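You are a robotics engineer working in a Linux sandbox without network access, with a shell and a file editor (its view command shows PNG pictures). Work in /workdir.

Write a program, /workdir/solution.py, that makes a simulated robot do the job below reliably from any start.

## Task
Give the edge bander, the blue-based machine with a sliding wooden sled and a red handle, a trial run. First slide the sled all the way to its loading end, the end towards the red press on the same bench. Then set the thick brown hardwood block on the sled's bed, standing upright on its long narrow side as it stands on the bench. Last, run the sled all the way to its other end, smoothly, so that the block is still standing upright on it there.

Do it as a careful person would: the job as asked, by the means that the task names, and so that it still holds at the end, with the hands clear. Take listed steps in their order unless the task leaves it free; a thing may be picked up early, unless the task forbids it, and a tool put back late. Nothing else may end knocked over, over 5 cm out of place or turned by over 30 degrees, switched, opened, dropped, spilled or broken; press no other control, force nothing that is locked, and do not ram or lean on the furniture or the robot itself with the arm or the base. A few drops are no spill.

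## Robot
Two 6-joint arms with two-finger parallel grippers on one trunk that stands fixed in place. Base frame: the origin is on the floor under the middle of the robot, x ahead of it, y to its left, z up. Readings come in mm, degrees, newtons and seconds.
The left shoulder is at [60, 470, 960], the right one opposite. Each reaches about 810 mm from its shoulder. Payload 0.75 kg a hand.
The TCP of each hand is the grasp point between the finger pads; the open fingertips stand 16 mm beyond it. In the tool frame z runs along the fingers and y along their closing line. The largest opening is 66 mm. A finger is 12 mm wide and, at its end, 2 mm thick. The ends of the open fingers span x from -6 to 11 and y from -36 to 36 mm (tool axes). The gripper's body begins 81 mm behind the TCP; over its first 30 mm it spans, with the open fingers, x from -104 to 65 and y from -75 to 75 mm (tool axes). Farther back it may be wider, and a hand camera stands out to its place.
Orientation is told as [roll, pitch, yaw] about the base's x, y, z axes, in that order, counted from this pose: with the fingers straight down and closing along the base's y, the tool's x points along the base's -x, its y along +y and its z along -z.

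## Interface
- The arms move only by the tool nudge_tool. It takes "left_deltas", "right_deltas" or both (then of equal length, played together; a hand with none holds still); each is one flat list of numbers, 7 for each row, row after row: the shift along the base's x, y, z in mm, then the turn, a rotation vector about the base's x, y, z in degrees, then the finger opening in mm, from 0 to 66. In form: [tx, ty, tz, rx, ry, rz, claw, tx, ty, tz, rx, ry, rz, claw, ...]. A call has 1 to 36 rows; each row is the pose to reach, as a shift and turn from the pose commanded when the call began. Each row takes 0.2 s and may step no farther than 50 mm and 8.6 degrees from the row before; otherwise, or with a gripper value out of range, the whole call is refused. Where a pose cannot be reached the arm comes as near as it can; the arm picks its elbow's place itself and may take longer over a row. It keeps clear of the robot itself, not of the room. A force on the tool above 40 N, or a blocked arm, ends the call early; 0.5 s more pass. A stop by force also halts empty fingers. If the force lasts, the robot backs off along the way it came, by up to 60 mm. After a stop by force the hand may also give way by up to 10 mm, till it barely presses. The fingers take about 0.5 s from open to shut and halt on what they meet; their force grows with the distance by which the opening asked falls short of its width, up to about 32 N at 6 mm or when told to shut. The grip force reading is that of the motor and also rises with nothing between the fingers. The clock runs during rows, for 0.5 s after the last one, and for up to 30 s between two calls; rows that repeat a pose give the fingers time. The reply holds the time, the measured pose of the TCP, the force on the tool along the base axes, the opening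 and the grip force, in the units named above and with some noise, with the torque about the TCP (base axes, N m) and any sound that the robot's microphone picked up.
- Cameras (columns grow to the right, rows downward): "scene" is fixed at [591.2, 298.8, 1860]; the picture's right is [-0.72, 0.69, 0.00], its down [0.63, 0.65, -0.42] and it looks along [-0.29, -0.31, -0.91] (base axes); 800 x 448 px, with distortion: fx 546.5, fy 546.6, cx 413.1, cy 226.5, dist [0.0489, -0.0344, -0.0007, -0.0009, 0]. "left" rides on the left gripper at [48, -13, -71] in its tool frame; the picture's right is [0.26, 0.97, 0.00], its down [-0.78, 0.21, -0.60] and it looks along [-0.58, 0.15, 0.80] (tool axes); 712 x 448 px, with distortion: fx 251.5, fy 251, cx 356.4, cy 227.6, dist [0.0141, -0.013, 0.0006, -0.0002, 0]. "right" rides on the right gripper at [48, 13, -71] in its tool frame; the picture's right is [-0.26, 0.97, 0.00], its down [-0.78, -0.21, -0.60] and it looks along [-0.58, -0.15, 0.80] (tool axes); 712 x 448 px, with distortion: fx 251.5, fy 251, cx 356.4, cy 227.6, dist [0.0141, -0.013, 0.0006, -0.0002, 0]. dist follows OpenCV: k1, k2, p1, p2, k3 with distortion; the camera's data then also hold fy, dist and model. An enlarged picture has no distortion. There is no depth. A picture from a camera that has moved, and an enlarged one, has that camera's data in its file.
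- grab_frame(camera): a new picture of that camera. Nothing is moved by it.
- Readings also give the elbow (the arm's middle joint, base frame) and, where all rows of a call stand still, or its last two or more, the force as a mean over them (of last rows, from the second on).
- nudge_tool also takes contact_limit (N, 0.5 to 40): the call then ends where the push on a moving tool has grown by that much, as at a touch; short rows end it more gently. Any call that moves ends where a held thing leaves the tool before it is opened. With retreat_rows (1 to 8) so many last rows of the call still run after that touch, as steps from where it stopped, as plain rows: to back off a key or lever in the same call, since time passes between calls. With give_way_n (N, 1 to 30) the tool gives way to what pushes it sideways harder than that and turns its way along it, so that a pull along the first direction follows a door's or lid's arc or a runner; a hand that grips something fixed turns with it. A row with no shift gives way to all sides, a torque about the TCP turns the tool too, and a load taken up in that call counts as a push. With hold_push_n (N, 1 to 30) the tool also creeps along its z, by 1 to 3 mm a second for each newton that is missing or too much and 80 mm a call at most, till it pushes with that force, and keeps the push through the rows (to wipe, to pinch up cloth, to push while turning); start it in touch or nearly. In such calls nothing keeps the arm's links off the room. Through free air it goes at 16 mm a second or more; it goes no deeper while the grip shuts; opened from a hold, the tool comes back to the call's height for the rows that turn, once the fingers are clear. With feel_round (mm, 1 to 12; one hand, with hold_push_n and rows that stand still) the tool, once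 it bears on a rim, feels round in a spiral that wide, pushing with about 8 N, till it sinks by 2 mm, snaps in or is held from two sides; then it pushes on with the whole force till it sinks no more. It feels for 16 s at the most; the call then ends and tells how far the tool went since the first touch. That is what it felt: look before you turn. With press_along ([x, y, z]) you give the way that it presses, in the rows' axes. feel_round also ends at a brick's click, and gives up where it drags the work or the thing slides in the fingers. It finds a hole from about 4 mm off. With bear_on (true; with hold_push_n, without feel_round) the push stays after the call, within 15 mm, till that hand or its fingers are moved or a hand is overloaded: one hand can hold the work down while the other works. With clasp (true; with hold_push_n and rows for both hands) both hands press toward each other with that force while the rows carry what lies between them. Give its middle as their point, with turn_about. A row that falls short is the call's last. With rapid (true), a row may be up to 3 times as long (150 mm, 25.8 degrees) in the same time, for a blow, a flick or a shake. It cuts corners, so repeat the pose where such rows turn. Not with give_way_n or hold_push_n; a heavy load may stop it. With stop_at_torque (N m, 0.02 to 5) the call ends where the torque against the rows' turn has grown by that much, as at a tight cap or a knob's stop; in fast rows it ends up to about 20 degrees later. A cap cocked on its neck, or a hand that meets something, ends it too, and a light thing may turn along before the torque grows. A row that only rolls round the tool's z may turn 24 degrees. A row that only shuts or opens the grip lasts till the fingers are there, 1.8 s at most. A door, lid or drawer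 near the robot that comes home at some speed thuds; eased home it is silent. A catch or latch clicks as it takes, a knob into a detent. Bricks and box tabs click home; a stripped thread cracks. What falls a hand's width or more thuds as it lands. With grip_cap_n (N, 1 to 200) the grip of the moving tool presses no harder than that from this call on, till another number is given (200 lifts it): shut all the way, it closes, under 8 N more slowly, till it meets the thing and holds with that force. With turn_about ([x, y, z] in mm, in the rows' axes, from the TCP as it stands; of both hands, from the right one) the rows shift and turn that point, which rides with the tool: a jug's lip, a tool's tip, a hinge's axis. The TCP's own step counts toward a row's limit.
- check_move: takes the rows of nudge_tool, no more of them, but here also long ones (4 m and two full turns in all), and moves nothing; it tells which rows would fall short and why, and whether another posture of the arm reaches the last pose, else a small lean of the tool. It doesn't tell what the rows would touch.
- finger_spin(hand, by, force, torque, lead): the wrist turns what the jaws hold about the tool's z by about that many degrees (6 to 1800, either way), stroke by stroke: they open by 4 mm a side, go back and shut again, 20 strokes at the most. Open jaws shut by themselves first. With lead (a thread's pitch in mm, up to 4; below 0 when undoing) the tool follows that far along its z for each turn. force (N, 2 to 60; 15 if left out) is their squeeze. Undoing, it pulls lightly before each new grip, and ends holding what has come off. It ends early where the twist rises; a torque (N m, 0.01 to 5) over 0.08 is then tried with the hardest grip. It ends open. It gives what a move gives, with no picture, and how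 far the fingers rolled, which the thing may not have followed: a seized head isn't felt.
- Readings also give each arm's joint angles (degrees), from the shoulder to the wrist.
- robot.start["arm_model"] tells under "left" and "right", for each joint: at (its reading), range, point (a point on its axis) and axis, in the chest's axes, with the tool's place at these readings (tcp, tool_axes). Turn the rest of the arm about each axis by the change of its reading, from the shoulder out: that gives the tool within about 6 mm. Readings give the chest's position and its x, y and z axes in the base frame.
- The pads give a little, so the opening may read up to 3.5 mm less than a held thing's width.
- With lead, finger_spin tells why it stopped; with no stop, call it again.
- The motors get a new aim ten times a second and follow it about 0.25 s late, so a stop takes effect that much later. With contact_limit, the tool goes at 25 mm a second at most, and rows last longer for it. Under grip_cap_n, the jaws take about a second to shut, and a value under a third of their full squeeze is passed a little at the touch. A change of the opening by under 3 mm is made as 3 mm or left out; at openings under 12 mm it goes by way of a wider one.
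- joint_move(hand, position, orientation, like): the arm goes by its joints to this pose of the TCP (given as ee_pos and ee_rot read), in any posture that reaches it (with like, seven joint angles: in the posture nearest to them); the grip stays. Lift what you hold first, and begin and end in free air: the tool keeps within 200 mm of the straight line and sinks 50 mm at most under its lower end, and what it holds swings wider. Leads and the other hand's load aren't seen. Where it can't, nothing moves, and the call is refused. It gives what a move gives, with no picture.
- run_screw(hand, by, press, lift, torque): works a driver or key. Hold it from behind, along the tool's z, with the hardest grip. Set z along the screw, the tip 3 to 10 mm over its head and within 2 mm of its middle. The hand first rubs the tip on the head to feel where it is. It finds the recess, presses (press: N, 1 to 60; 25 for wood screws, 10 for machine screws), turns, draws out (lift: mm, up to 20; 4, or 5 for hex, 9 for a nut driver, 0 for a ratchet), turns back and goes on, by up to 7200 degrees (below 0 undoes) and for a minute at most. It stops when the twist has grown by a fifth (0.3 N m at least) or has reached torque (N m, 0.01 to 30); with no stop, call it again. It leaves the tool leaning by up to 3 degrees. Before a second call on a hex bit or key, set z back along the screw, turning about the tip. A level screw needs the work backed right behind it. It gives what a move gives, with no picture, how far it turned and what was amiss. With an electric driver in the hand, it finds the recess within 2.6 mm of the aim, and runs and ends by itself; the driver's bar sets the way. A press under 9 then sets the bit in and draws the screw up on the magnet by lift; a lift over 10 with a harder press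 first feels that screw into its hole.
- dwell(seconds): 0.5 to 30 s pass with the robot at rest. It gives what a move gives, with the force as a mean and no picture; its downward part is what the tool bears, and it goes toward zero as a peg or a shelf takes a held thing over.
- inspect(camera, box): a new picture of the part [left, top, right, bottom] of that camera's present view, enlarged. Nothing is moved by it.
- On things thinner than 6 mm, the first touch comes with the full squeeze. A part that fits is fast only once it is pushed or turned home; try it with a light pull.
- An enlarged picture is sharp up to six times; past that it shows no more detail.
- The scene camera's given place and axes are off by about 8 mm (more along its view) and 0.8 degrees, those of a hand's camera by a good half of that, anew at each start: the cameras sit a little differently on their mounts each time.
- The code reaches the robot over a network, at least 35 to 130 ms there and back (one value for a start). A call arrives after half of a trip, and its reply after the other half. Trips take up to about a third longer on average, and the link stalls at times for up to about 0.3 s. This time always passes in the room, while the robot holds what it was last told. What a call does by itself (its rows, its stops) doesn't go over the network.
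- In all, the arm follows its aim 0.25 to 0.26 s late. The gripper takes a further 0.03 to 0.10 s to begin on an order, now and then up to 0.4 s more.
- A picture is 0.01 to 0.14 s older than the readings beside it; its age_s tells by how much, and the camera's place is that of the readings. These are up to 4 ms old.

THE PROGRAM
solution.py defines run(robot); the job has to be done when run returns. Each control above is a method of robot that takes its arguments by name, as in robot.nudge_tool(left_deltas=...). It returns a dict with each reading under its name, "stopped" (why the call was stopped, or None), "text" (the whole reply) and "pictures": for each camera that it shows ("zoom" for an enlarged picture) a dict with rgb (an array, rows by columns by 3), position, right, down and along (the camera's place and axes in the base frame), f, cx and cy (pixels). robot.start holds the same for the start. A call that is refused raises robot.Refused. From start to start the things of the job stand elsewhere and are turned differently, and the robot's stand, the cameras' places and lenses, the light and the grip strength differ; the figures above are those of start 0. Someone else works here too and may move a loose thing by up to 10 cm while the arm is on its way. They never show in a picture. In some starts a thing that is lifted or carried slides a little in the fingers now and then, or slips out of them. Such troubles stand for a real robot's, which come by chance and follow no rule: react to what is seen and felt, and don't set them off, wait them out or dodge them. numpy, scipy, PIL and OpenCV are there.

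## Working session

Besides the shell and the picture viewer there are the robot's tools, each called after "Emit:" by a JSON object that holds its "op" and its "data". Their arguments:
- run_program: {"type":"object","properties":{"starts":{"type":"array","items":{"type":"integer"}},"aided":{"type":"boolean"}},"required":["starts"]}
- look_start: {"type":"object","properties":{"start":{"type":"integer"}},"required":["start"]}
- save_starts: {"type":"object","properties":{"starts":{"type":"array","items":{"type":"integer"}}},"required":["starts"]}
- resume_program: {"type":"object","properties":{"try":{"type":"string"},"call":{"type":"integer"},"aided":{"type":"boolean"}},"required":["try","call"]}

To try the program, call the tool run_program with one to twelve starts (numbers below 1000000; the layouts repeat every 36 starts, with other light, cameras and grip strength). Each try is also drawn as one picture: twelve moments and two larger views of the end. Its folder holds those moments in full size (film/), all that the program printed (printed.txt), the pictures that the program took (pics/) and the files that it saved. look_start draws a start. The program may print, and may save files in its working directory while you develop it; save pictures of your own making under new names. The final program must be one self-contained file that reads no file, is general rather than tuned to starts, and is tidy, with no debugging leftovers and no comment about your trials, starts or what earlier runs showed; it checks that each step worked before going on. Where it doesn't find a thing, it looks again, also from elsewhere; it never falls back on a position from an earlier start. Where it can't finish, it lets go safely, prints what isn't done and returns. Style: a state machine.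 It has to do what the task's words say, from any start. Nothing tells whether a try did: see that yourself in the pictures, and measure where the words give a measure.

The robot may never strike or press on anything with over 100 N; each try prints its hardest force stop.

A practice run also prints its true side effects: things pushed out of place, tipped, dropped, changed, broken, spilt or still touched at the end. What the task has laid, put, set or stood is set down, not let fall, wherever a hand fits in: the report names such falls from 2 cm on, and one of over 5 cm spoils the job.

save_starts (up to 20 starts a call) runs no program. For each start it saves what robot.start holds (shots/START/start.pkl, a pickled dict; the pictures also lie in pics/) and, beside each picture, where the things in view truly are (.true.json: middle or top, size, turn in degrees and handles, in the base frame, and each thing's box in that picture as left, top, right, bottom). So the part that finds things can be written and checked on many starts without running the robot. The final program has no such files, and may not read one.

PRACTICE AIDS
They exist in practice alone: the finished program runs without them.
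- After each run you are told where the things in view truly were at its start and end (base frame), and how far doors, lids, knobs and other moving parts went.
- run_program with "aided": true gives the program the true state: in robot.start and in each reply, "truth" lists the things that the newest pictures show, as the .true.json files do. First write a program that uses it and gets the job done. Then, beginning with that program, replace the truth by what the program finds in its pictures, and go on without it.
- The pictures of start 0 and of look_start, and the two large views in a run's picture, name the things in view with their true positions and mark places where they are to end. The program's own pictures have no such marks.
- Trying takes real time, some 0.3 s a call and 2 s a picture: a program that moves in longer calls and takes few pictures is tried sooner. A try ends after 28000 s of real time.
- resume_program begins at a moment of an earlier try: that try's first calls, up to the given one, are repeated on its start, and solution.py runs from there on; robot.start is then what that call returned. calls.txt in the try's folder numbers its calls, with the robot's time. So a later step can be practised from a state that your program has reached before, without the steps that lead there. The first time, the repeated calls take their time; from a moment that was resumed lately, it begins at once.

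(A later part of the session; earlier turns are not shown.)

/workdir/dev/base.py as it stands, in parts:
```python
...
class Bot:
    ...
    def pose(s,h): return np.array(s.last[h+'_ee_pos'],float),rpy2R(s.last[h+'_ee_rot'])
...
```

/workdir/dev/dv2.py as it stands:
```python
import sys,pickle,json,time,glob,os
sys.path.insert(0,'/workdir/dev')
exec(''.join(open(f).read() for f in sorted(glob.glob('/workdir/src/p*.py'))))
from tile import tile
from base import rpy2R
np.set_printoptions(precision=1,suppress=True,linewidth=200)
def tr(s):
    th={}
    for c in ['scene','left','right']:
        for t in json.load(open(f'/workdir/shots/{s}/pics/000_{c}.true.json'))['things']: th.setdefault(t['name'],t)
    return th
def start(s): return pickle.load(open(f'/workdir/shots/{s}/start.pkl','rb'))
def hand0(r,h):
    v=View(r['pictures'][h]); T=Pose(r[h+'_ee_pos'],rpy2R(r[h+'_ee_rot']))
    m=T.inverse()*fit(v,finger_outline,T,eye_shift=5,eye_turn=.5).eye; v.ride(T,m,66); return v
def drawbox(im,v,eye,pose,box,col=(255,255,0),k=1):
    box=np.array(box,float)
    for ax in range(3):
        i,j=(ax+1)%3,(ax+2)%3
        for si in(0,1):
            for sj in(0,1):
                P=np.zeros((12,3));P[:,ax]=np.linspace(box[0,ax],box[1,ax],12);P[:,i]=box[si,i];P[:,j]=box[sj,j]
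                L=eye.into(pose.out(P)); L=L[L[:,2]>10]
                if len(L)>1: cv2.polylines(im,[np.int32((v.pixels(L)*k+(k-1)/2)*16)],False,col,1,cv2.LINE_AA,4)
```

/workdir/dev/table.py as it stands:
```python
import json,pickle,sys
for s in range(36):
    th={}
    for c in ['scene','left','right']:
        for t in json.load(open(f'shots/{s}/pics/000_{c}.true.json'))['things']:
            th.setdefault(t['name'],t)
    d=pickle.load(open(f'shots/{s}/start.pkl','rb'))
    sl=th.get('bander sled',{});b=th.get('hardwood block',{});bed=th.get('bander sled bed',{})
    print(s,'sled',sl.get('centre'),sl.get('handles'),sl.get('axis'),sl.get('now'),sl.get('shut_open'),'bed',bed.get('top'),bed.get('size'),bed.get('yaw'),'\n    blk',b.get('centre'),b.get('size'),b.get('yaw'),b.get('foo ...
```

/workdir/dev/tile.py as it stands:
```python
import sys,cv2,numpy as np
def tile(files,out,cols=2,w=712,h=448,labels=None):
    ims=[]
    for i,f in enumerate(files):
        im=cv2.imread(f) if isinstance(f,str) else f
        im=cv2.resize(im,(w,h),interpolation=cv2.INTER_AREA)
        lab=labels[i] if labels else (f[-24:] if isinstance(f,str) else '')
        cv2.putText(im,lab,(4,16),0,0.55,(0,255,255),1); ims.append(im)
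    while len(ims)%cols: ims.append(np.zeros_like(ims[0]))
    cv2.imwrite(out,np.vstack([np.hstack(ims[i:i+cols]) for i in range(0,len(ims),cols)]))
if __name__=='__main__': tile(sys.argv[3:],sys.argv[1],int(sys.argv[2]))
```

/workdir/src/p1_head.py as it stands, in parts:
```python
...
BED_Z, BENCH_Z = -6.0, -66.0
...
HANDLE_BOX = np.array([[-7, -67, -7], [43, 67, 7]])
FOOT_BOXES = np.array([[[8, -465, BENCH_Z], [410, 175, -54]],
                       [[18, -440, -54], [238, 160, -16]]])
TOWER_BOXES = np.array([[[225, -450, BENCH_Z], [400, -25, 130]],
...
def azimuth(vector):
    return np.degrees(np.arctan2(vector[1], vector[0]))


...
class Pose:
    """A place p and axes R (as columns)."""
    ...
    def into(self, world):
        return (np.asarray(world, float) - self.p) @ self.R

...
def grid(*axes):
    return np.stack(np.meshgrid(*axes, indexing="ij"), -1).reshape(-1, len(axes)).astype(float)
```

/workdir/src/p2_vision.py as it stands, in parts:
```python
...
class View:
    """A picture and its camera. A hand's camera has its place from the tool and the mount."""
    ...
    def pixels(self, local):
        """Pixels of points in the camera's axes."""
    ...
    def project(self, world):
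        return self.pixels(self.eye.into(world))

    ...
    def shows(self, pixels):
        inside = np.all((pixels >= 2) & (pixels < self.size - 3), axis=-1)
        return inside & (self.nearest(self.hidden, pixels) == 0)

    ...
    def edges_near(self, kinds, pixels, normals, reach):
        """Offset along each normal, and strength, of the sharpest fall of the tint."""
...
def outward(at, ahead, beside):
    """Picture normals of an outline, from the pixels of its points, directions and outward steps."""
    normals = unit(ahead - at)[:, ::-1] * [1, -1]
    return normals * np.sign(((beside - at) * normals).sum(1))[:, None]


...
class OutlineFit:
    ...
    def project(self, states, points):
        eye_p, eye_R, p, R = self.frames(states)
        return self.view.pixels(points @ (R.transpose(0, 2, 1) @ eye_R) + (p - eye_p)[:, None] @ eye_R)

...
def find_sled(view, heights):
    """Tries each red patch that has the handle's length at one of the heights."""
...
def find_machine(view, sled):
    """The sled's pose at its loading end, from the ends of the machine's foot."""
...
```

View /workdir/start0/pics/000_scene.png

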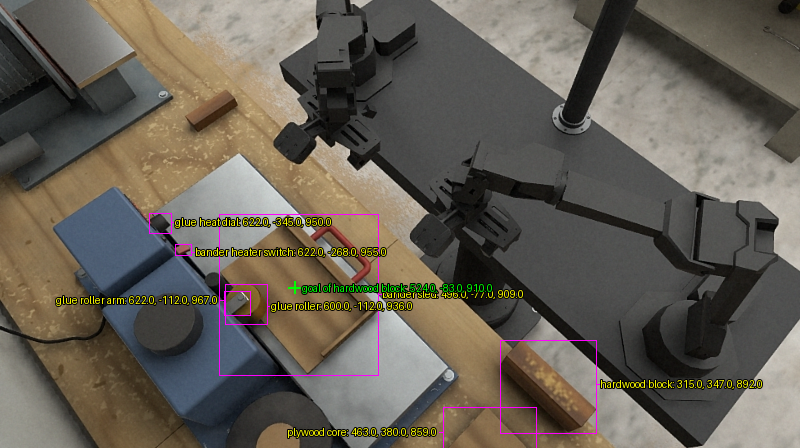

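```bash
cd /workdir; cat dev/o1.txt dev/o2.txt; cat shots/0/pics/000_scene.true.json | head -120; python3 dev/table.py 2>/dev/null | head -50
```

```text
 0 sled q0.91 [  5.5  -2.  -18.7] y0.0 | mach q0.44 sh0.9 s=135.5 | S q0.78 sh1.0 d1 a-0 red 0/0 | L q1.00 sh1.0 d8 a0 red 0/0 9s
 1 sled q0.94 [16.1 -8.5  3.1] y0.0 | mach q0.69 sh1.0 s=133.7 | S q0.78 sh1.0 d1 a1 red 11/0 | L q1.00 sh0.7 d6 a-1 red 0/0 8s
 2 sled q0.91 [ 2.2 -8.7 -4. ] y-0.7 | mach q0.51 sh1.0 s=133.9 | S q0.95 sh1.0 d0 a-0 red 0/0 | L q1.00 sh0.5 d18 a2 red 9/0 9s
 3 sled q0.93 [-13.1 -19.5   3.3] y-0.3 | mach q0.55 sh1.0 s=132.7 | S q0.58 sh1.0 d281 a-7 red 0/0 | L q1.00 sh0.9 d7 a1 red 13/0 9s
 4 sled q0.92 [ -4.    1.1 -10.7] y-0.4 | mach q0.66 sh1.0 s=110.4 | S q0.89 sh1.0 d2 a-0 red 0/0 | L q1.00 sh0.8 d11 a-0 red 3/0 8s
 5 sled q0.16 [16.1 75.5 -1.2] y-34.4 | mach q0.11 sh1.0 s=208.3 | S q0.48 sh1.0 d419 a-80 red 56/0 P0.60 [2. 5.] | L q0.46 sh0.9 d550 a12 red 0/0 11s
 6 sled q0.94 [12.   7.6 14.1] y-0.7 | mach q0.53 sh0.9 s=134.4 | S q0.77 sh1.0 d3 a0 red 0/0 | L q0.38 sh1.0 d277 a2 red 7/0 9s
 7 sled q0.94 [ -5.8  11.3 -11.8] y-0.7 | mach q0.90 sh0.4 s=136.0 | S q0.53 sh1.0 d558 a7 red 0/0 | L q1.00 sh0.8 d2 a0 red 0/0 8s
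 8 sled q0.94 [-6.8 -0.6 -9.6] y0.4 | mach q0.50 sh1.0 s=135.8 | S q0.89 sh1.0 d0 a0 red 0/0 | L q0.39 sh1.0 d204 a17 red 13/0 9s
 9 sled q0.94 [-6.4 -2.8  6.5] y0.2 | mach q0.50 sh1.0 s=130.5 | S q0.45 sh0.9 d476 a-72 red 48/0 P0.60 [ 2. -7.] | L q0.43 sh1.0 d286 a15 red 0/0 10s
10 sled q0.88 [12.7 -9.7 -4.7] y0.6 | mach q0.62 sh0.8 s=132.5 | S q0.77 sh1.0 d1 a0 red 28/0 P0.74 [ 0. -5.] | L q1.00 sh0.8 d9 a1 red 158/0 8s
11 sled q0.94 [-13.4  -1.5  -4.8] y-0.1 | mach q0.45 sh0.9 s=134.4 | S q0.90 sh1.0 d1 a-1 red 0/0 | L q0.75 sh1.0 d24 a-1 red 0/0 8s
12 sled q0.94 [-4.   1.3 -3.4] y0.6 | mach q0.50 sh1.0 s=133.9 | S q0.77 sh1.0 d0 a1 red 71/0 P0.75 [ 2. -1.] | L q0.93 sh0.6 d25 a-4 red 7/0 9s
13 sled q0.91 [-0.6 17.  -8. ] y-0.3 | mach q0.51 sh1.0 s=134.7 | S q0.97 sh1.0 d4 a0 red 0/0 | L q0.43 sh1.0 d226 a17 red 0/0 9s
14 sled q0.94 [-1.  10.6 -3. ] y-0.3 | mach q0.53 sh1.0 s=135.0 | S q0.80 sh1.0 d2 a1 red 0/0 | L q0.98 sh1.0 d5 a1 red 0/0 8s
15 sled q0.90 [ 3.9 -6.6  7.6] y0.6 | mach q1.00 sh0.5 s=132.7 | S q0.85 sh1.0 d1 a-0 red 74/0 P0.63 [4. 3.] | L q0.39 sh1.0 d238 a25 red 6/0 8s
16 sled q0.95 [6.2 7.8 5.2] y-0.0 | mach q0.50 sh1.0 s=119.9 | S q0.99 sh1.0 d3 a-0 red 36/0 P0.29 [  2.7 -41. ] | L q1.00 sh0.5 d9 a-1 red 0/0 7s
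17 sled q0.92 [ 6.6  7.9 10.3] y0.1 | mach q0.49 sh1.0 s=134.9 | S q0.73 sh1.0 d1 a0 red 0/0 | L q0.42 sh1.0 d320 a0 red 1/0 9s
18 sled q0.94 [-6.7 -9.4 -5.3] y-0.6 | mach q0.69 sh0.7 s=133.6 | S q0.29 sh1.0 d342 a-71 red 37/0 P0.70 [2. 5.] | L q0.40 sh1.0 d219 a5 red 0/0 10s
19 sled q0.94 [-2.8  9.9  7.5] y-0.2 | mach q0.50 sh1.0 s=116.6 | S q0.81 sh1.0 d2 a0 red 29/0 P0.71 [-2.  5.] | L q0.64 sh1.0 d236 a-16 red 0/0 9s
20 sled q0.93 [ 9.7 -6.1 14.2] y-0.4 | mach q0.42 sh1.0 s=133.0 | S q0.93 sh1.0 d1 a0 red 0/0 | L q1.00 sh0.7 d18 a-1 red 2/0 8s
21 sled q0.94 [-15.  -15.3 -21. ] y-0.2 | mach q0.45 sh0.9 s=112.8 | S q0.99 sh1.0 d2 a-0 red 56/0 P0.78 [-4.  5.] | L q0.42 sh1.0 d456 a-33 red 0/0 8s
22 sled q0.94 [11.1 10.  -4.3] y0.3 | mach q0.50 sh1.0 s=118.8 | S q0.82 sh1.0 d2 a-1 red 12/0 | L q0.35 sh1.0 d333 a-15 red 0/0 9s
23 sled q0.93 [  8.5  23.2 -11.8] y-0.1 | mach q0.50 sh1.0 s=135.2 | S q1.00 sh1.0 d2 a0 red 0/0 | L q0.43 sh0.8 d89 a19 red 0/0 9s
24 sled q0.94 [ 0.6 -1.9 10.6] y-0.3 | mach q0.50 sh1.0 s=134.8 | S q0.90 sh1.0 d1 a-0 red 0/0 | L q0.93 sh0.7 d22 a3 red 0/0 7s
25 sled q0.94 [  7.2   3.7 -15.7] y-0.6 | mach q0.50 sh1.0 s=135.0 | S q0.59 sh0.7 d307 a79 red 30/0 P0.67 [0. 1.] | L q0.50 sh0.7 d333 a-19 red 0/0 8s
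26 sled q0.94 [ -1.8 -11.1  -8.5] y0.1 | mach q0.78 sh0.8 s=131.3 | S q0.98 sh1.0 d1 a-1 red 29/0 P0.61 [4. 1.] | L q0.45 sh0.9 d100 a88 red 0/0 9s
27 sled q0.83 [ 6.5 -0.2 -0.7] y0.2 | mach q1.00 sh0.5 s=129.9 | S q0.99 sh1.0 d2 a0 red 130/0 P0.79 [ 4. -3.] | L q1.00 sh0.9 d11 a-2 red 0/0 8s
28 sled q0.95 [-6.2  1.9 12.3] y0.1 | mach q0.57 sh0.9 s=134.3 | S q0.99 sh1.0 d1 a0 red 8/0 | L q0.34 sh0.8 d139 a1 red 0/0 10s
29 no sled
30 sled q0.92 [ 22.8  10.7 -14.4] y-0.4 | mach q0.32 sh1.0 s=137.2 | S q0.99 sh1.0 d2 a-0 red 0/0 | L q0.98 sh0.6 d22 a6 red 43/0 9s
31 sled q0.95 [-5.2 -5.6 13. ] y0.1 | mach q0.49 sh1.0 s=132.1 | S q1.00 sh1.0 d1 a-0 red 6/0 | L q1.00 sh0.5 d11 a1 red 2/0 9s
32 sled q0.92 [-3.3  3.1 -7.2] y-0.8 | mach q0.50 sh1.0 s=135.4 | S q0.97 sh0.8 d2 a0 red 0/0 | L q0.96 sh0.7 d20 a4 red 11/0 9s
33 sled q0.94 [ 6.5 -7.3 -0.5] y0.9 | mach q0.50 sh1.0 s=134.2 | S q0.99 sh1.0 d0 a0 red 0/0 | L q1.00 sh0.8 d5 a-2 red 0/0 8s
34 sled q0.93 [ 3.8  2.  -0.8] y0.9 | mach q0.50 sh1.0 s=135.4 | S q0.89 sh1.0 d2 a-0 red 0/0 | L q0.48 sh0.7 d421 a56 red 2/0 8s
35 sled q0.92 [-22.5   2.5 -19.5] y-0.1 | mach q0.34 sh1.0 s=136.5 | S q0.73 sh1.0 d1 a-1 red 0/0 | L q0.95 sh0.7 d14 a1 red 2/0 8s
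{"time_s": 0.0, "things": [{"name": "bander sled", "centre": [496.0, -77.0, 909.0], "handles": [[392.0, -80.0, 916.0]], "moves": "slides", "axis": [0.0, -1.0, 0.0], "now": 120.0, "shut_open": [0.0, 280.0], "box": [219, 214, 378, 375]}, {"name": "hardwood block", "centre": [315.0, 347.0, 892.0], "size": [160.0, 40.0, 85.0], "yaw": 91.0, "tilt": 0, "foot_top_z": [850.0, 935.0], "box": [500, 340, 596, 433]}, {"name": "bander sled bed", "top": [524.0, -83.0, 910.0], "size": [244.0, 138.0], "yaw": -90.0}, {"name": "glue roller", "centre": [600.0, -112.0, 936.0], "moves": "turns", "axis": [0.0, 0.0, 1.0], "pivot": [600.0, -112.0, 936.0], "now": -0.0, "shut_open": [0.0, 360.0], "box": [225, 284, 267, 324]}, {"name": "glue roller arm", "centre": [622.0, -112.0, 967.0], "moves": "slides", "axis": [1.0, 0.0, 0.0], "now": -0.0, "shut_open": [0.0, 30.0], "box": [224, 291, 250, 315]}, {"name": "bander heater switch", "centre": [622.0, -268.0, 955.0], "handles": [[616.0, -268.0, 953.0]], "moves": "turns", "axis": [0.0, 1.0, 0.0], "pivot": [634.0, -268.0, 960.0], "now": -24.0, "shut_open": [-24.0, 24.0], "box": [175, 244, 191, 255]}, {"name": "glue heat dial", "centre": [622.0, -345.0, 950.0], "handles": [[619.0, -345.0, 950.0]], "moves": "turns", "axis": [1.0, 0.0, 0.0], "pivot": [634.0, -345.0, 950.0], "now": -0.0, "shut_open": [0.0, 120.0], "box": [149, 213, 171, 233]}, {"name": "plywood core", "centre": [463.0, 380.0, 859.0], "size": [160.0, 110.0, 18.0], "yaw": -90.0, "tilt": 0, "foot_top_z": [850.0, 868.0], "box": [443, 407, 536, 457]}]}0 sled [496.0, -77.0, 909.0] [[392.0, -80.0, 916.0]] [0.0, -1.0, 0.0] 120.0 [0.0, 280.0] bed [524.0, -83.0, 910.0] [244.0, 138.0] -90.0 
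    blk [315.0, 347.0, 892.0] [160.0, 40.0, 85.0] 91.0 [850.0, 935.0] ply [463.0, 380.0, 859.0] L [270.4, 105.9, 1075.7] R [316.5, -158.4, 1076.0] cam [ 591.2  298.8 1860. ] []
1 sled [496.0, -126.0, 909.0] [[392.0, -130.0, 916.0]] [0.0, -1.0, 0.0] 120.0 [0.0, 280.0] bed [524.0, -133.0, 910.0] [244.0, 138.0] -90.0 
    blk [320.0, 386.0, 892.0] [160.0, 40.0, 85.0] 96.0 [850.0, 935.0] ply [472.0, 330.0, 859.0] L [272.7, 98.6, 1120.1] R [243.8, -665.6, 1114.7] cam [ 637.3 -305.5 2015.1] ['teak moulding piece']
2 sled [496.0, -177.0, 909.0] [[392.0, -180.0, 916.0]] [0.0, -1.0, 0.0] 120.0 [0.0, 280.0] bed [524.0, -183.0, 910.0] [244.0, 138.0] -90.0 
    blk [447.0, 218.0, 892.0] [160.0, 40.0, 85.0] -176.0 [850.0, 935.0] ply None L [288.3, 35.7, 1074.2] R [358.5, -300.3, 1077.0] cam [ 545.2  258.8 1812.5] ['teak moulding piece']
3 sled [446.0, -176.0, 909.0] [[342.0, -180.0, 916.0]] [0.0, -1.0, 0.0] 120.0 [0.0, 280.0] bed [474.0, -183.0, 910.0] [244.0, 138.0] -90.0 
    blk [311.0, 168.0, 892.0] [160.0, 40.0, 85.0] -83.0 [850.0, 935.0] ply [433.0, 280.0, 859.0] L [288.1, 33.5, 1073.8] R [380.7, -372.5, 1076.9] cam [ 273.6  152.2 2203.4] ['teak moulding piece']
4 sled [496.0, -177.0, 909.0] [[392.0, -180.0, 916.0]] [0.0, -1.0, 0.0] 120.0 [0.0, 280.0] bed [524.0, -183.0, 910.0] [244.0, 138.0] -90.0 
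    blk [349.0, 234.0, 892.0] [160.0, 40.0, 85.0] -80.0 [850.0, 935.0] ply [506.0, 280.0, 859.0] L [286.5, 46.9, 1075.0] R [282.5, -214.4, 1149.5] cam [ 671.2  340.5 2170.9] []
5 sled [496.0, -127.0, 909.0] [[392.0, -130.0, 916.0]] [0.0, -1.0, 0.0] 120.0 [0.0, 280.0] bed [524.0, -133.0, 910.0] [244.0, 138.0] -90.0 
    blk [351.0, 260.0, 892.0] [160.0, 40.0, 85.0] -99.0 [850.0, 935.0] ply None L [282.8, 65.1, 1074.5] R [354.1, -223.4, 1075.6] cam [ 573.7 -192.3 2212.1] ['teak moulding piece']
6 sled [546.0, -127.0, 909.0] [[442.0, -130.0, 916.0]] [0.0, -1.0, 0.0] 120.0 [0.0, 280.0] bed [574.0, -133.0, 910.0] [244.0, 138.0] -90.0 
    blk [458.0, 280.0, 892.0] [160.0, 40.0, 85.0] 92.0 [850.0, 935.0] ply None L [267.8, 111.6, 1123.8] R [237.3, -672.0, 1116.4] cam [ 683.3 -294.6 1999.6] ['teak moulding piece']
7 sled [496.0, -127.0, 909.0] [[392.0, -130.0, 916.0]] [0.0, -1.0, 0.0] 120.0 [0.0, 280.0] bed [524.0, -133.0, 910.0] [244.0, 138.0] -90.0 
    blk [325.0, 176.0, 892.0] [160.0, 40.0, 85.0] 83.0 [850.0, 935.0] ply [470.0, 330.0, 859.0] L [278.1, 82.3, 1075.2] R [341.4, -242.6, 1099.2] cam [ 264.3  194.2 1859. ] ['teak moulding piece']
8 sled [496.0, -177.0, 909.0] [[392.0, -180.0, 916.0]] [0.0, -1.0, 0.0] 120.0 [0.0, 280.0] bed [524.0, -183.0, 910.0] [244.0, 138.0] -90.0 
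    blk [479.0, 227.0, 892.0] [160.0, 40.0, 85.0] 69.0 [850.0, 935.0] ply None L [289.6, 22.5, 1074.4] R [324.5, -264.1, 1076.4] cam [ 482.5  109.5 1885.3] []
9 sled [546.0, -127.0, 909.0] [[442.0, -130.0, 916.0]] [0.0, -1.0, 0.0] 120.0 [0.0, 280.0] bed [574.0, -133.0, 910.0] [244.0, 138.0] -90.0 
    blk [411.0, 216.0, 892.0] [160.0, 40.0, 85.0] 72.0 [850.0, 935.0] ply None L [276.7, 87.3, 1074.6] R [352.2, -225.7, 1076.6] cam [ 282.3  -43.9 1877.1] []
10 sled [496.0, -127.0, 909.0] [[392.0, -130.0, 916.0]] [0.0, -1.0, 0.0] 120.0 [0.0, 280.0] bed [524.0, -133.0, 910.0] [244.0, 138.0] -90.0 
    blk [372.0, 240.0, 892.0] [160.0, 40.0, 85.0] -96.0 [850.0, 935.0] ply None L [285.9, 50.5, 1074.4] R [314.9, -162.0, 1075.7] cam [ 428.3  -67.9 1884.5] []
11 sled [546.0, -127.0, 909.0] [[442.0, -130.0, 916.0]] [0.0, -1.0, 0.0] 120.0 [0.0, 280.0] bed [574.0, -133.0, 910.0] [244.0, 138.0] -90.0 
    blk [495.0, 227.0, 892.0] [160.0, 40.0, 85.0] 24.0 [850.0, 935.0] ply None L [280.8, 72.1, 1074.8] R [348.2, -232.4, 1075.6] cam [ 721.4   55.7 1811.3] []
12 sled [496.0, -127.0, 909.0] [[392.0, -130.0, 916.0]] [0.0, -1.0, 0.0] 120.0 [0.0, 280.0] bed [524.0, -133.0, 910.0] [244.0, 138.0] -90.0 
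    blk [325.0, 351.0, 892.0] [160.0, 40.0, 85.0] 79.0 [850.0, 935.0] ply [494.0, 330.0, 859.0] L [274.0, 96.1, 1074.6] R [303.9, -181.9, 1076.7] cam [ 531.3   46.7 1925.2] []
13 sled [546.0, -127.0, 909.0] [[442.0, -130.0, 916.0]] [0.0, -1.0, 0.0] 120.0 [0.0, 280.0] bed [574.0, -133.0, 910.0] [244.0, 138.0] -90.0 
    blk [413.0, 278.0, 892.0] [160.0, 40.0, 85.0] -110.0 [850.0, 935.0] ply [537.0, 330.0, 859.0] L [278.1, 84.0, 1075.2] R [302.0, -184.7, 1076.0] cam [ 412.2  188.2 1898.4] []
14 sled [546.0, -177.0, 909.0] [[442.0, -180.0, 916.0]] [0.0, -1.0, 0.0] 120.0 [0.0, 280.0] bed [574.0, -183.0, 910.0] [244.0, 138.0] -90.0 
    blk [405.0, 151.0, 892.0] [160.0, 40.0, 85.0] -130.0 [850.0, 935.0] ply [554.0, 280.0, 859.0] L [280.9, 72.0, 1074.9] R [284.0, -212.8, 1147.7] cam [ 295.1   89.6 1863.2] []
15 sled [446.0, -176.0, 909.0] [[342.0, -180.0, 916.0]] [0.0, -1.0, 0.0] 120.0 [0.0, 280.0] bed [474.0, -183.0, 910.0] [244.0, 138.0] -90.0 
    blk [425.0, 283.0, 892.0] [160.0, 40.0, 85.0] -115.0 [850.0, 935.0] ply None L [288.8, 29.1, 1074.5] R [392.9, -298.3, 1076.6] cam [ 305.3 -136.8 1905.9] ['teak moulding piece']
16 sled [496.0, -77.0, 909.0] [[392.0, -80.0, 916.0]] [0.0, -1.0, 0.0] 120.0 [0.0, 280.0] bed [524.0, -83.0, 910.0] [244.0, 138.0] -90.0 
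    blk [353.0, 387.0, 892.0] [160.0, 40.0, 85.0] -104.0 [850.0, 935.0] ply [492.0, 380.0, 859.0] L [261.0, 127.1, 1075.6] R [334.8, -709.8, 1065.6] cam [ 105.1  -37.  2066.8] ['teak moulding piece']
17 sled [496.0, -76.0, 909.0] [[392.0, -80.0, 916.0]] [0.0, -1.0, 0.0] 120.0 [0.0, 280.0] bed [524.0, -83.0, 910.0] [244.0, 138.0] -90.0 
    blk [412.0, 398.0, 892.0] [160.0, 40.0, 85.0] 86.0 [850.0, 935.0] ply None L [307.0, 177.8, 1096.4] R [335.4, -708.8, 1062.1] cam [ 572.3  248.6 2016.2] ['teak moulding piece']
18 sled [496.0, -177.0, 909.0] [[392.0, -180.0, 916.0]] [0.0, -1.0, 0.0] 120.0 [0.0, 280.0] bed [524.0, -183.0, 910.0] [244.0, 138.0] -90.0 
    blk [436.0, 246.0, 892.0] [160.0, 40.0, 85.0] -96.0 [850.0, 935.0] ply None L [289.4, 24.3, 1074.2] R [301.5, -186.2, 1076.7] cam [ 598.  -240.  1837.8] []
19 sled [546.0, -177.0, 909.0] [[442.0, -180.0, 916.0]] [0.0, -1.0, 0.0] 120.0 [0.0, 280.0] bed [574.0, -183.0, 910.0] [244.0, 138.0] -90.0 
    blk [456.0, 380.0, 892.0] [160.0, 40.0, 85.0] -75.0 [850.0, 935.0] ply [584.0, 280.0, 859.0] L [274.2, 95.9, 1076.0] R [288.3, -754.1, 1065.1] cam [ 685.2 -266.6 2071.6] ['teak moulding piece']
20 sled [446.0, -177.0, 909.0] [[342.0, -180.0, 916.0]] [0.0, -1.0, 0.0] 120.0 [0.0, 280.0] bed [474.0, -183.0, 910.0] [244.0, 138.0] -90.0 
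    blk [345.0, 304.0, 892.0] [160.0, 40.0, 85.0] 126.0 [850.0, 935.0] ply [579.0, 280.0, 859.0] L [287.5, 37.6, 1073.7] R [345.1, -297.6, 1128.9] cam [ 493.7  133.8 1904.5] []
21 sled [546.0, -126.0, 909.0] [[442.0, -130.0, 916.0]] [0.0, -1.0, 0.0] 120.0 [0.0, 280.0] bed [574.0, -133.0, 910.0] [244.0, 138.0] -90.0 
    blk [426.0, 357.0, 892.0] [160.0, 40.0, 85.0] -59.0 [850.0, 935.0] ply None L [267.9, 110.5, 1075.7] R [309.3, -736.4, 1064.4] cam [ 754.7 -360.  2017. ] ['teak moulding piece', 'disc sander start button']
22 sled [496.0, -127.0, 909.0] [[392.0, -130.0, 916.0]] [0.0, -1.0, 0.0] 120.0 [0.0, 280.0] bed [524.0, -133.0, 910.0] [244.0, 138.0] -90.0 
    blk [396.0, 312.0, 892.0] [160.0, 40.0, 85.0] 109.0 [850.0, 935.0] ply None L [273.3, 97.2, 1076.0] R [300.6, -743.9, 1062.5] cam [ 267.1 -207.9 2070.6] ['teak moulding piece']
23 sled [546.0, -127.0, 909.0] [[442.0, -130.0, 916.0]] [0.0, -1.0, 0.0] 120.0 [0.0, 280.0] bed [574.0, -133.0, 910.0] [244.0, 138.0] -90.0 
    blk [526.0, 327.0, 892.0] [160.0, 40.0, 85.0] 170.0 [850.0, 935.0] ply None L [274.5, 94.7, 1110.3] R [304.3, -181.3, 1076.1] cam [ 433.3  150.  1895.6] []
24 sled [496.0, -127.0, 909.0] [[392.0, -130.0, 916.0]] [0.0, -1.0, 0.0] 120.0 [0.0, 280.0] bed [524.0, -133.0, 910.0] [244.0, 138.0] -90.0 
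    blk [515.0, 278.0, 892.0] [160.0, 40.0, 85.0] 58.0 [850.0, 935.0] ply None L [270.2, 106.2, 1106.1] R [305.8, -179.4, 1076.3] cam [ 621.3  106.6 1859.1] []
```

```bash
cd /workdir/dev; export OMP_NUM_THREADS=1; cat > cal5.py <<'E'
from dv2 import *
ims=[]
for s in (2,12,24,33):
    r=start(s); th=tr(s); v=View(r['pictures']['scene']); H=np.array(th['bander sled']['handles'][0])
    eye=fit(v,sled_outline,Pose(H),eye_shift=8,eye_turn=.8).eye
    k=3; im=cv2.resize(v.rgb[:,:,::-1],None,fx=k,fy=k,interpolation=cv2.INTER_CUBIC).copy()
    M=Pose(H+[0,120,0])
    for b in FOOT_BOXES: drawbox(im,v,eye,M,b,(0,255,255),k)
    for y in (-455,170):
        c=v.pixels(eye.into(M.out([110,y,-30])))*k
        ims.append(cv2.getRectSubPix(im,(480,400),(float(c[0]),float(c[1]))))
tile(ims,'t.png',4,480,400)
E
python3 cal5.py
```

```text
(no output)
```

View /workdir/dev/t.png

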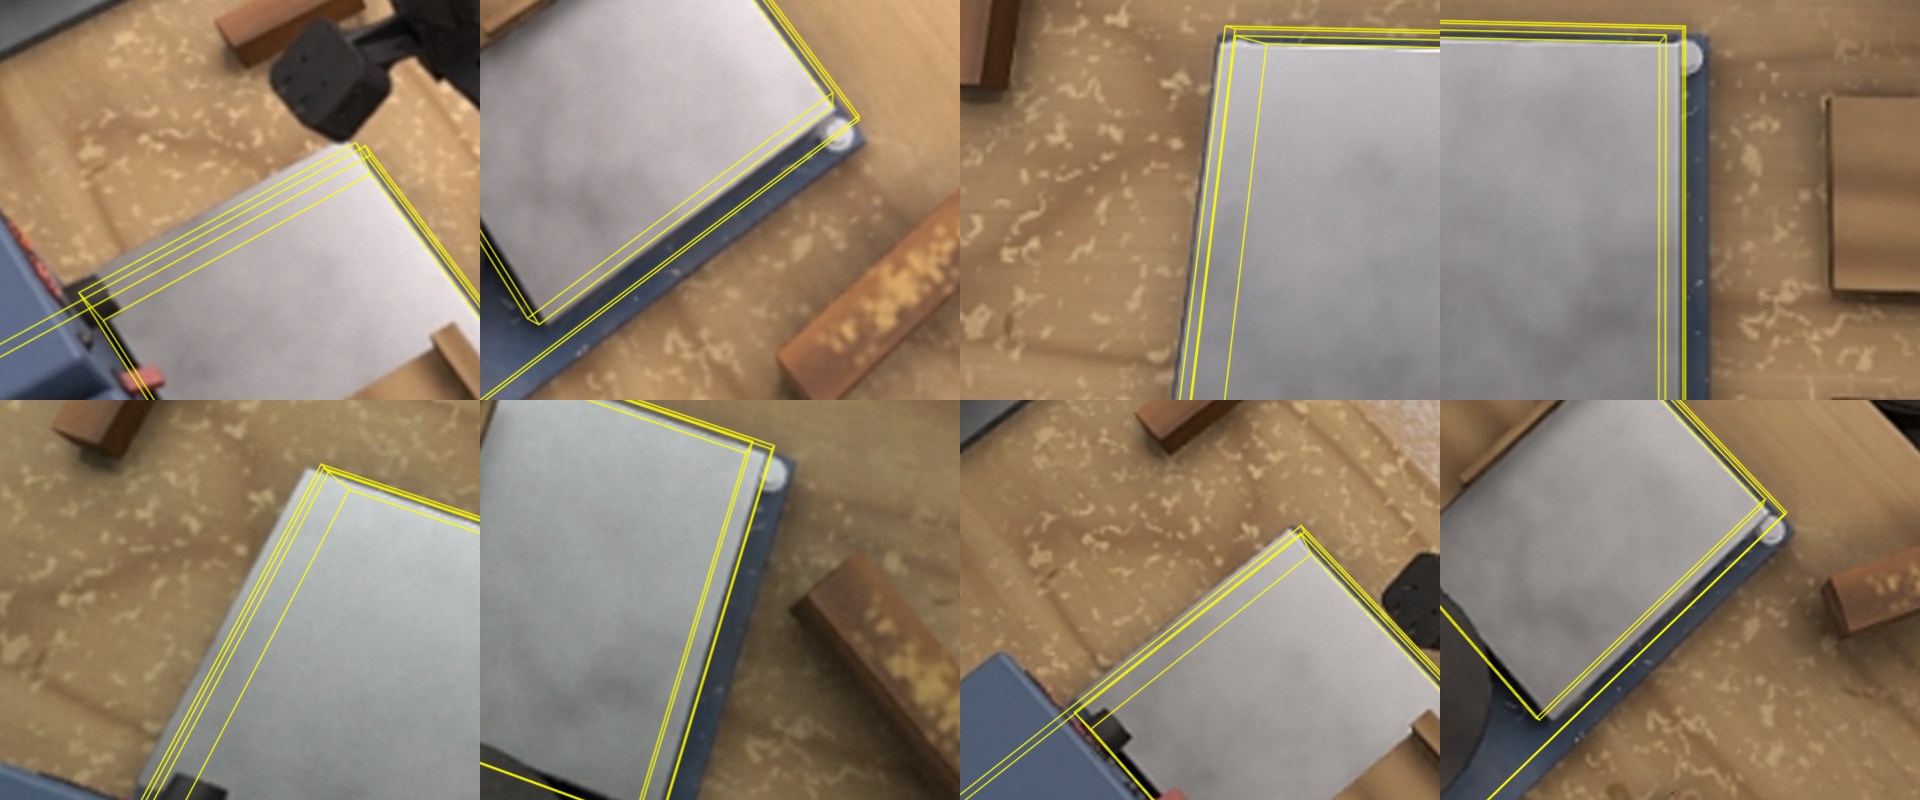

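```bash
cd /workdir/dev; export OMP_NUM_THREADS=1; cat > cal6.py <<'E'
from dv2 import *
res={k:[] for k in ('foot+','foot-','tab+','tab-')}
rows=[]
for s in range(36):
    if s in(5,29): continue
    r=start(s); th=tr(s); v=View(r['pictures']['scene']); H=np.array(th['bander sled']['handles'][0])
    v.eye=fit(v,sled_outline,Pose(H),eye_shift=8,eye_turn=.8).eye
    M=Pose(H+[0,120,0]); e=M.into(v.eye.p)
    out=f'{s:2d} cam y {e[1]:.0f}'
    for name,y,sg,zs in (('+',180,1,(-66,-54,-16)),('-',-465,-1,(-66,-54,-16))):
        for z in zs:
            P=M.out(grid(np.arange(50,200,6),[y],[z])); at=v.project(P); n=outward(at,v.project(P+ACROSS),v.project(P+ALONG*sg))
            ok=v.shows(at)
            if ok.sum()<8: out+='     -'; continue
            off,st=v.edges_near(np.full(ok.sum(),COLD),at[ok],n[ok],16)
            sc=((v.project(P+ALONG*sg)-at)*n).sum(1)[ok]
            g=st>.4
            out+=f' {np.median(y+sg*off[g]/sc[g]):7.1f}' if g.sum()>5 else '       ?'
        out+=' |'
    rows.append((e[1],out))
for _,o in sorted(rows): print(o)
E
python3 cal6.py
```

```text
21 cam y -351   194.9   189.4   171.9 |  -471.5  -470.3  -466.5 |
26 cam y -317   193.0   188.0   171.8 |  -467.9  -466.4  -461.8 |
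 1 cam y -293   195.1   190.0   174.1 |  -471.7  -469.8  -464.1 |
 6 cam y -284   195.0   190.1   174.1 |  -471.5  -469.6  -463.3 |
27 cam y -260   193.3   188.1   170.3 |     -     -     - |
19 cam y -208   193.0   189.1   176.5 |  -471.9  -469.3  -461.1 |
22 cam y -200   191.1   187.3   175.2 |  -469.5  -467.0  -458.7 |
18 cam y -177   194.1   189.6   175.5 |  -472.0  -468.4     - |
16 cam y -79   188.8   186.1   177.7 |  -469.9  -466.1  -453.8 |
15 cam y -74   191.4   188.5   178.8 |     -     -     - |
10 cam y -52   190.4   187.6   178.7 |  -473.6  -468.7  -453.3 |
 9 cam y -34   188.6   186.0   177.6 |  -473.9  -468.7  -452.4 |
31 cam y 40   189.7   187.9   182.2 |  -476.1  -470.0  -450.5 |
34 cam y 43   191.7   189.9   184.1 |  -477.8  -471.4  -451.2 |
25 cam y 49   191.1   189.5   184.4 |  -475.9  -469.9  -451.1 |
28 cam y 57   191.1   189.6   184.4 |  -476.8  -470.5  -450.3 |
12 cam y 59   189.7   188.1   183.6 |  -475.1  -469.2  -450.2 |
11 cam y 69   190.6   189.1   184.3 |  -478.8  -472.0  -450.5 |
24 cam y 117   191.2   190.3   187.5 |  -481.0  -473.9  -451.2 |
14 cam y 148   188.5   188.0   186.4 |  -480.9  -473.4  -449.6 |
23 cam y 158   188.5   188.1   187.0 |  -479.4  -472.1  -449.0 |
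 8 cam y 175   189.5   189.4   188.9 |  -482.5  -474.9  -450.8 |
32 cam y 186   189.9   189.9   189.8 |  -482.6  -474.9  -450.6 |
13 cam y 197   188.3   188.3   188.6 |  -482.1  -474.2  -449.6 |
20 cam y 197   189.3   189.4   189.6 |  -482.5  -474.7  -450.2 |
 7 cam y 206   189.2   189.4   190.1 |     -     -     - |
17 cam y 207   190.0   190.1   190.7 |  -480.8  -473.7  -451.0 |
30 cam y 217   190.1   190.4   191.5 |  -487.5  -478.9  -451.6 |
 3 cam y 218   188.5   188.9   189.7 |  -475.4       ?  -488.4 |
33 cam y 246   189.5   189.9   191.5 |  -476.5  -470.1  -449.8 |
 0 cam y 271   189.6   190.6   193.6 |  -486.2  -477.4  -449.2 |
35 cam y 279   189.4   190.4   193.7 |  -487.5  -478.8  -451.2 |
 2 cam y 330   188.6   190.4   196.0 |  -492.8  -482.8  -450.4 |
 4 cam y 408   188.9   190.9   197.4 |  -484.4  -476.3  -450.8 |
```

```bash
cd /workdir; export OMP_NUM_THREADS=1
python3 - <<'E'
p='src/p1_head.py'; s=open(p).read()
s=s.replace("[[[8, -465, BENCH_Z], [410, 175, -54]],","[[[8, -470, BENCH_Z], [410, 190, -54]],").replace("[[18, -440, -54], [238, 160, -16]]])","[[18, -450, -54], [238, 170, -16]]])")
open(p,'w').write(s)
E
cd dev; cat > t_mach.py <<'E'
from dv2 import *
for s in map(int,sys.argv[1:]):
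    r=start(s); th=tr(s); v=View(r['pictures']['scene']); H=np.array(th['bander sled']['handles'][0])
    t=time.time(); f=find_sled(v,np.arange(800,1050,60))
    if f.pose is None: print(s,'no sled'); continue
    m=find_machine(v,f.pose); print(f"{s:2d} sled q{f.quality:.2f} {f.pose.p-H} y{azimuth(f.pose.R[:,0]):.1f} | mach q{m.quality:.2f} sh{m.share:.1f} s={f.pose.into(m.pose.p)[1]:.1f} {time.time()-t:.1f}s")
E
python3 t_mach.py $(seq 0 17) > o1.txt & python3 t_mach.py $(seq 18 35) > o2.txt; wait; cat o1.txt o2.txt
python3 tile.py t.png 2 ../shots/5/pics/000_scene.png ../shots/29/pics/000_scene.png ../shots/18/pics/000_scene.png ../shots/25/pics/000_scene.png ../shots/9/pics/000_scene.png ../shots/7/pics/000_scene.png
```

```text
 0 sled q0.91 [  5.5  -2.  -18.7] y0.0 | mach q0.97 sh0.9 s=121.1 1.2s
 1 sled q0.94 [16.1 -8.5  3.1] y0.0 | mach q1.00 sh0.9 s=119.3 1.1s
 2 sled q0.91 [ 2.2 -8.7 -4. ] y-0.7 | mach q0.97 sh1.0 s=119.2 0.9s
 3 sled q0.93 [-13.1 -19.5   3.3] y-0.3 | mach q0.60 sh1.0 s=118.3 1.4s
 4 sled q0.92 [ -4.    1.1 -10.7] y-0.4 | mach q1.00 sh1.0 s=119.8 0.9s
 5 sled q0.16 [16.1 75.5 -1.2] y-34.4 | mach q0.11 sh1.0 s=188.4 2.3s
 6 sled q0.94 [12.   7.6 14.1] y-0.7 | mach q1.00 sh0.9 s=120.8 0.9s
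 7 sled q0.94 [ -5.8  11.3 -11.8] y-0.7 | mach q1.00 sh0.5 s=121.0 0.9s
 8 sled q0.94 [-6.8 -0.6 -9.6] y0.4 | mach q1.00 sh1.0 s=120.4 1.0s
 9 sled q0.94 [-6.4 -2.8  6.5] y0.2 | mach q0.50 sh1.0 s=120.5 1.3s
10 sled q0.88 [12.7 -9.7 -4.7] y0.6 | mach q0.71 sh0.8 s=117.5 1.5s
11 sled q0.94 [-13.4  -1.5  -4.8] y-0.1 | mach q0.97 sh0.9 s=119.5 0.9s
12 sled q0.94 [-4.   1.3 -3.4] y0.6 | mach q0.96 sh1.0 s=121.2 1.1s
13 sled q0.91 [-0.6 17.  -8. ] y-0.3 | mach q0.93 sh1.0 s=120.2 1.2s
14 sled q0.94 [-1.  10.6 -3. ] y-0.3 | mach q0.99 sh1.0 s=120.5 1.0s
15 sled q0.90 [ 3.9 -6.6  7.6] y0.6 | mach q1.00 sh0.5 s=117.7 1.0s
16 sled q0.95 [6.2 7.8 5.2] y-0.0 | mach q0.50 sh1.0 s=116.8 1.4s
17 sled q0.92 [ 6.6  7.9 10.3] y0.1 | mach q1.00 sh1.0 s=120.1 1.0s
18 sled q0.94 [-6.7 -9.4 -5.3] y-0.6 | mach q1.00 sh0.7 s=119.1 0.9s
19 sled q0.94 [-2.8  9.9  7.5] y-0.2 | mach q1.00 sh1.0 s=120.7 0.9s
20 sled q0.93 [ 9.7 -6.1 14.2] y-0.4 | mach q0.81 sh1.0 s=118.4 0.9s
21 sled q0.94 [-15.  -15.3 -21. ] y-0.2 | mach q1.00 sh0.9 s=117.4 0.9s
22 sled q0.94 [11.1 10.  -4.3] y0.3 | mach q0.51 sh1.0 s=123.5 1.2s
23 sled q0.93 [  8.5  23.2 -11.8] y-0.1 | mach q0.93 sh1.0 s=123.4 1.1s
24 sled q0.94 [ 0.6 -1.9 10.6] y-0.3 | mach q1.00 sh1.0 s=119.4 1.0s
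25 sled q0.94 [  7.2   3.7 -15.7] y-0.6 | mach q1.00 sh1.0 s=120.4 1.0s
26 sled q0.94 [ -1.8 -11.1  -8.5] y0.1 | mach q0.73 sh0.7 s=117.0 1.2s
27 sled q0.83 [ 6.5 -0.2 -0.7] y0.2 | mach q1.00 sh0.5 s=117.4 1.0s
28 sled q0.95 [-6.2  1.9 12.3] y0.1 | mach q1.00 sh0.8 s=119.8 1.1s
29 no sled
30 sled q0.92 [ 22.8  10.7 -14.4] y-0.4 | mach q1.00 sh1.0 s=121.9 1.0s
31 sled q0.95 [-5.2 -5.6 13. ] y0.1 | mach q0.95 sh1.0 s=119.3 1.2s
32 sled q0.92 [-3.3  3.1 -7.2] y-0.8 | mach q0.99 sh1.0 s=120.6 0.9s
33 sled q0.94 [ 6.5 -7.3 -0.5] y0.9 | mach q1.00 sh1.0 s=119.8 1.1s
34 sled q0.93 [ 3.8  2.  -0.8] y0.9 | mach q1.00 sh1.0 s=119.8 1.4s
35 sled q0.92 [-22.5   2.5 -19.5] y-0.1 | mach q0.96 sh1.0 s=121.1 0.9s
```

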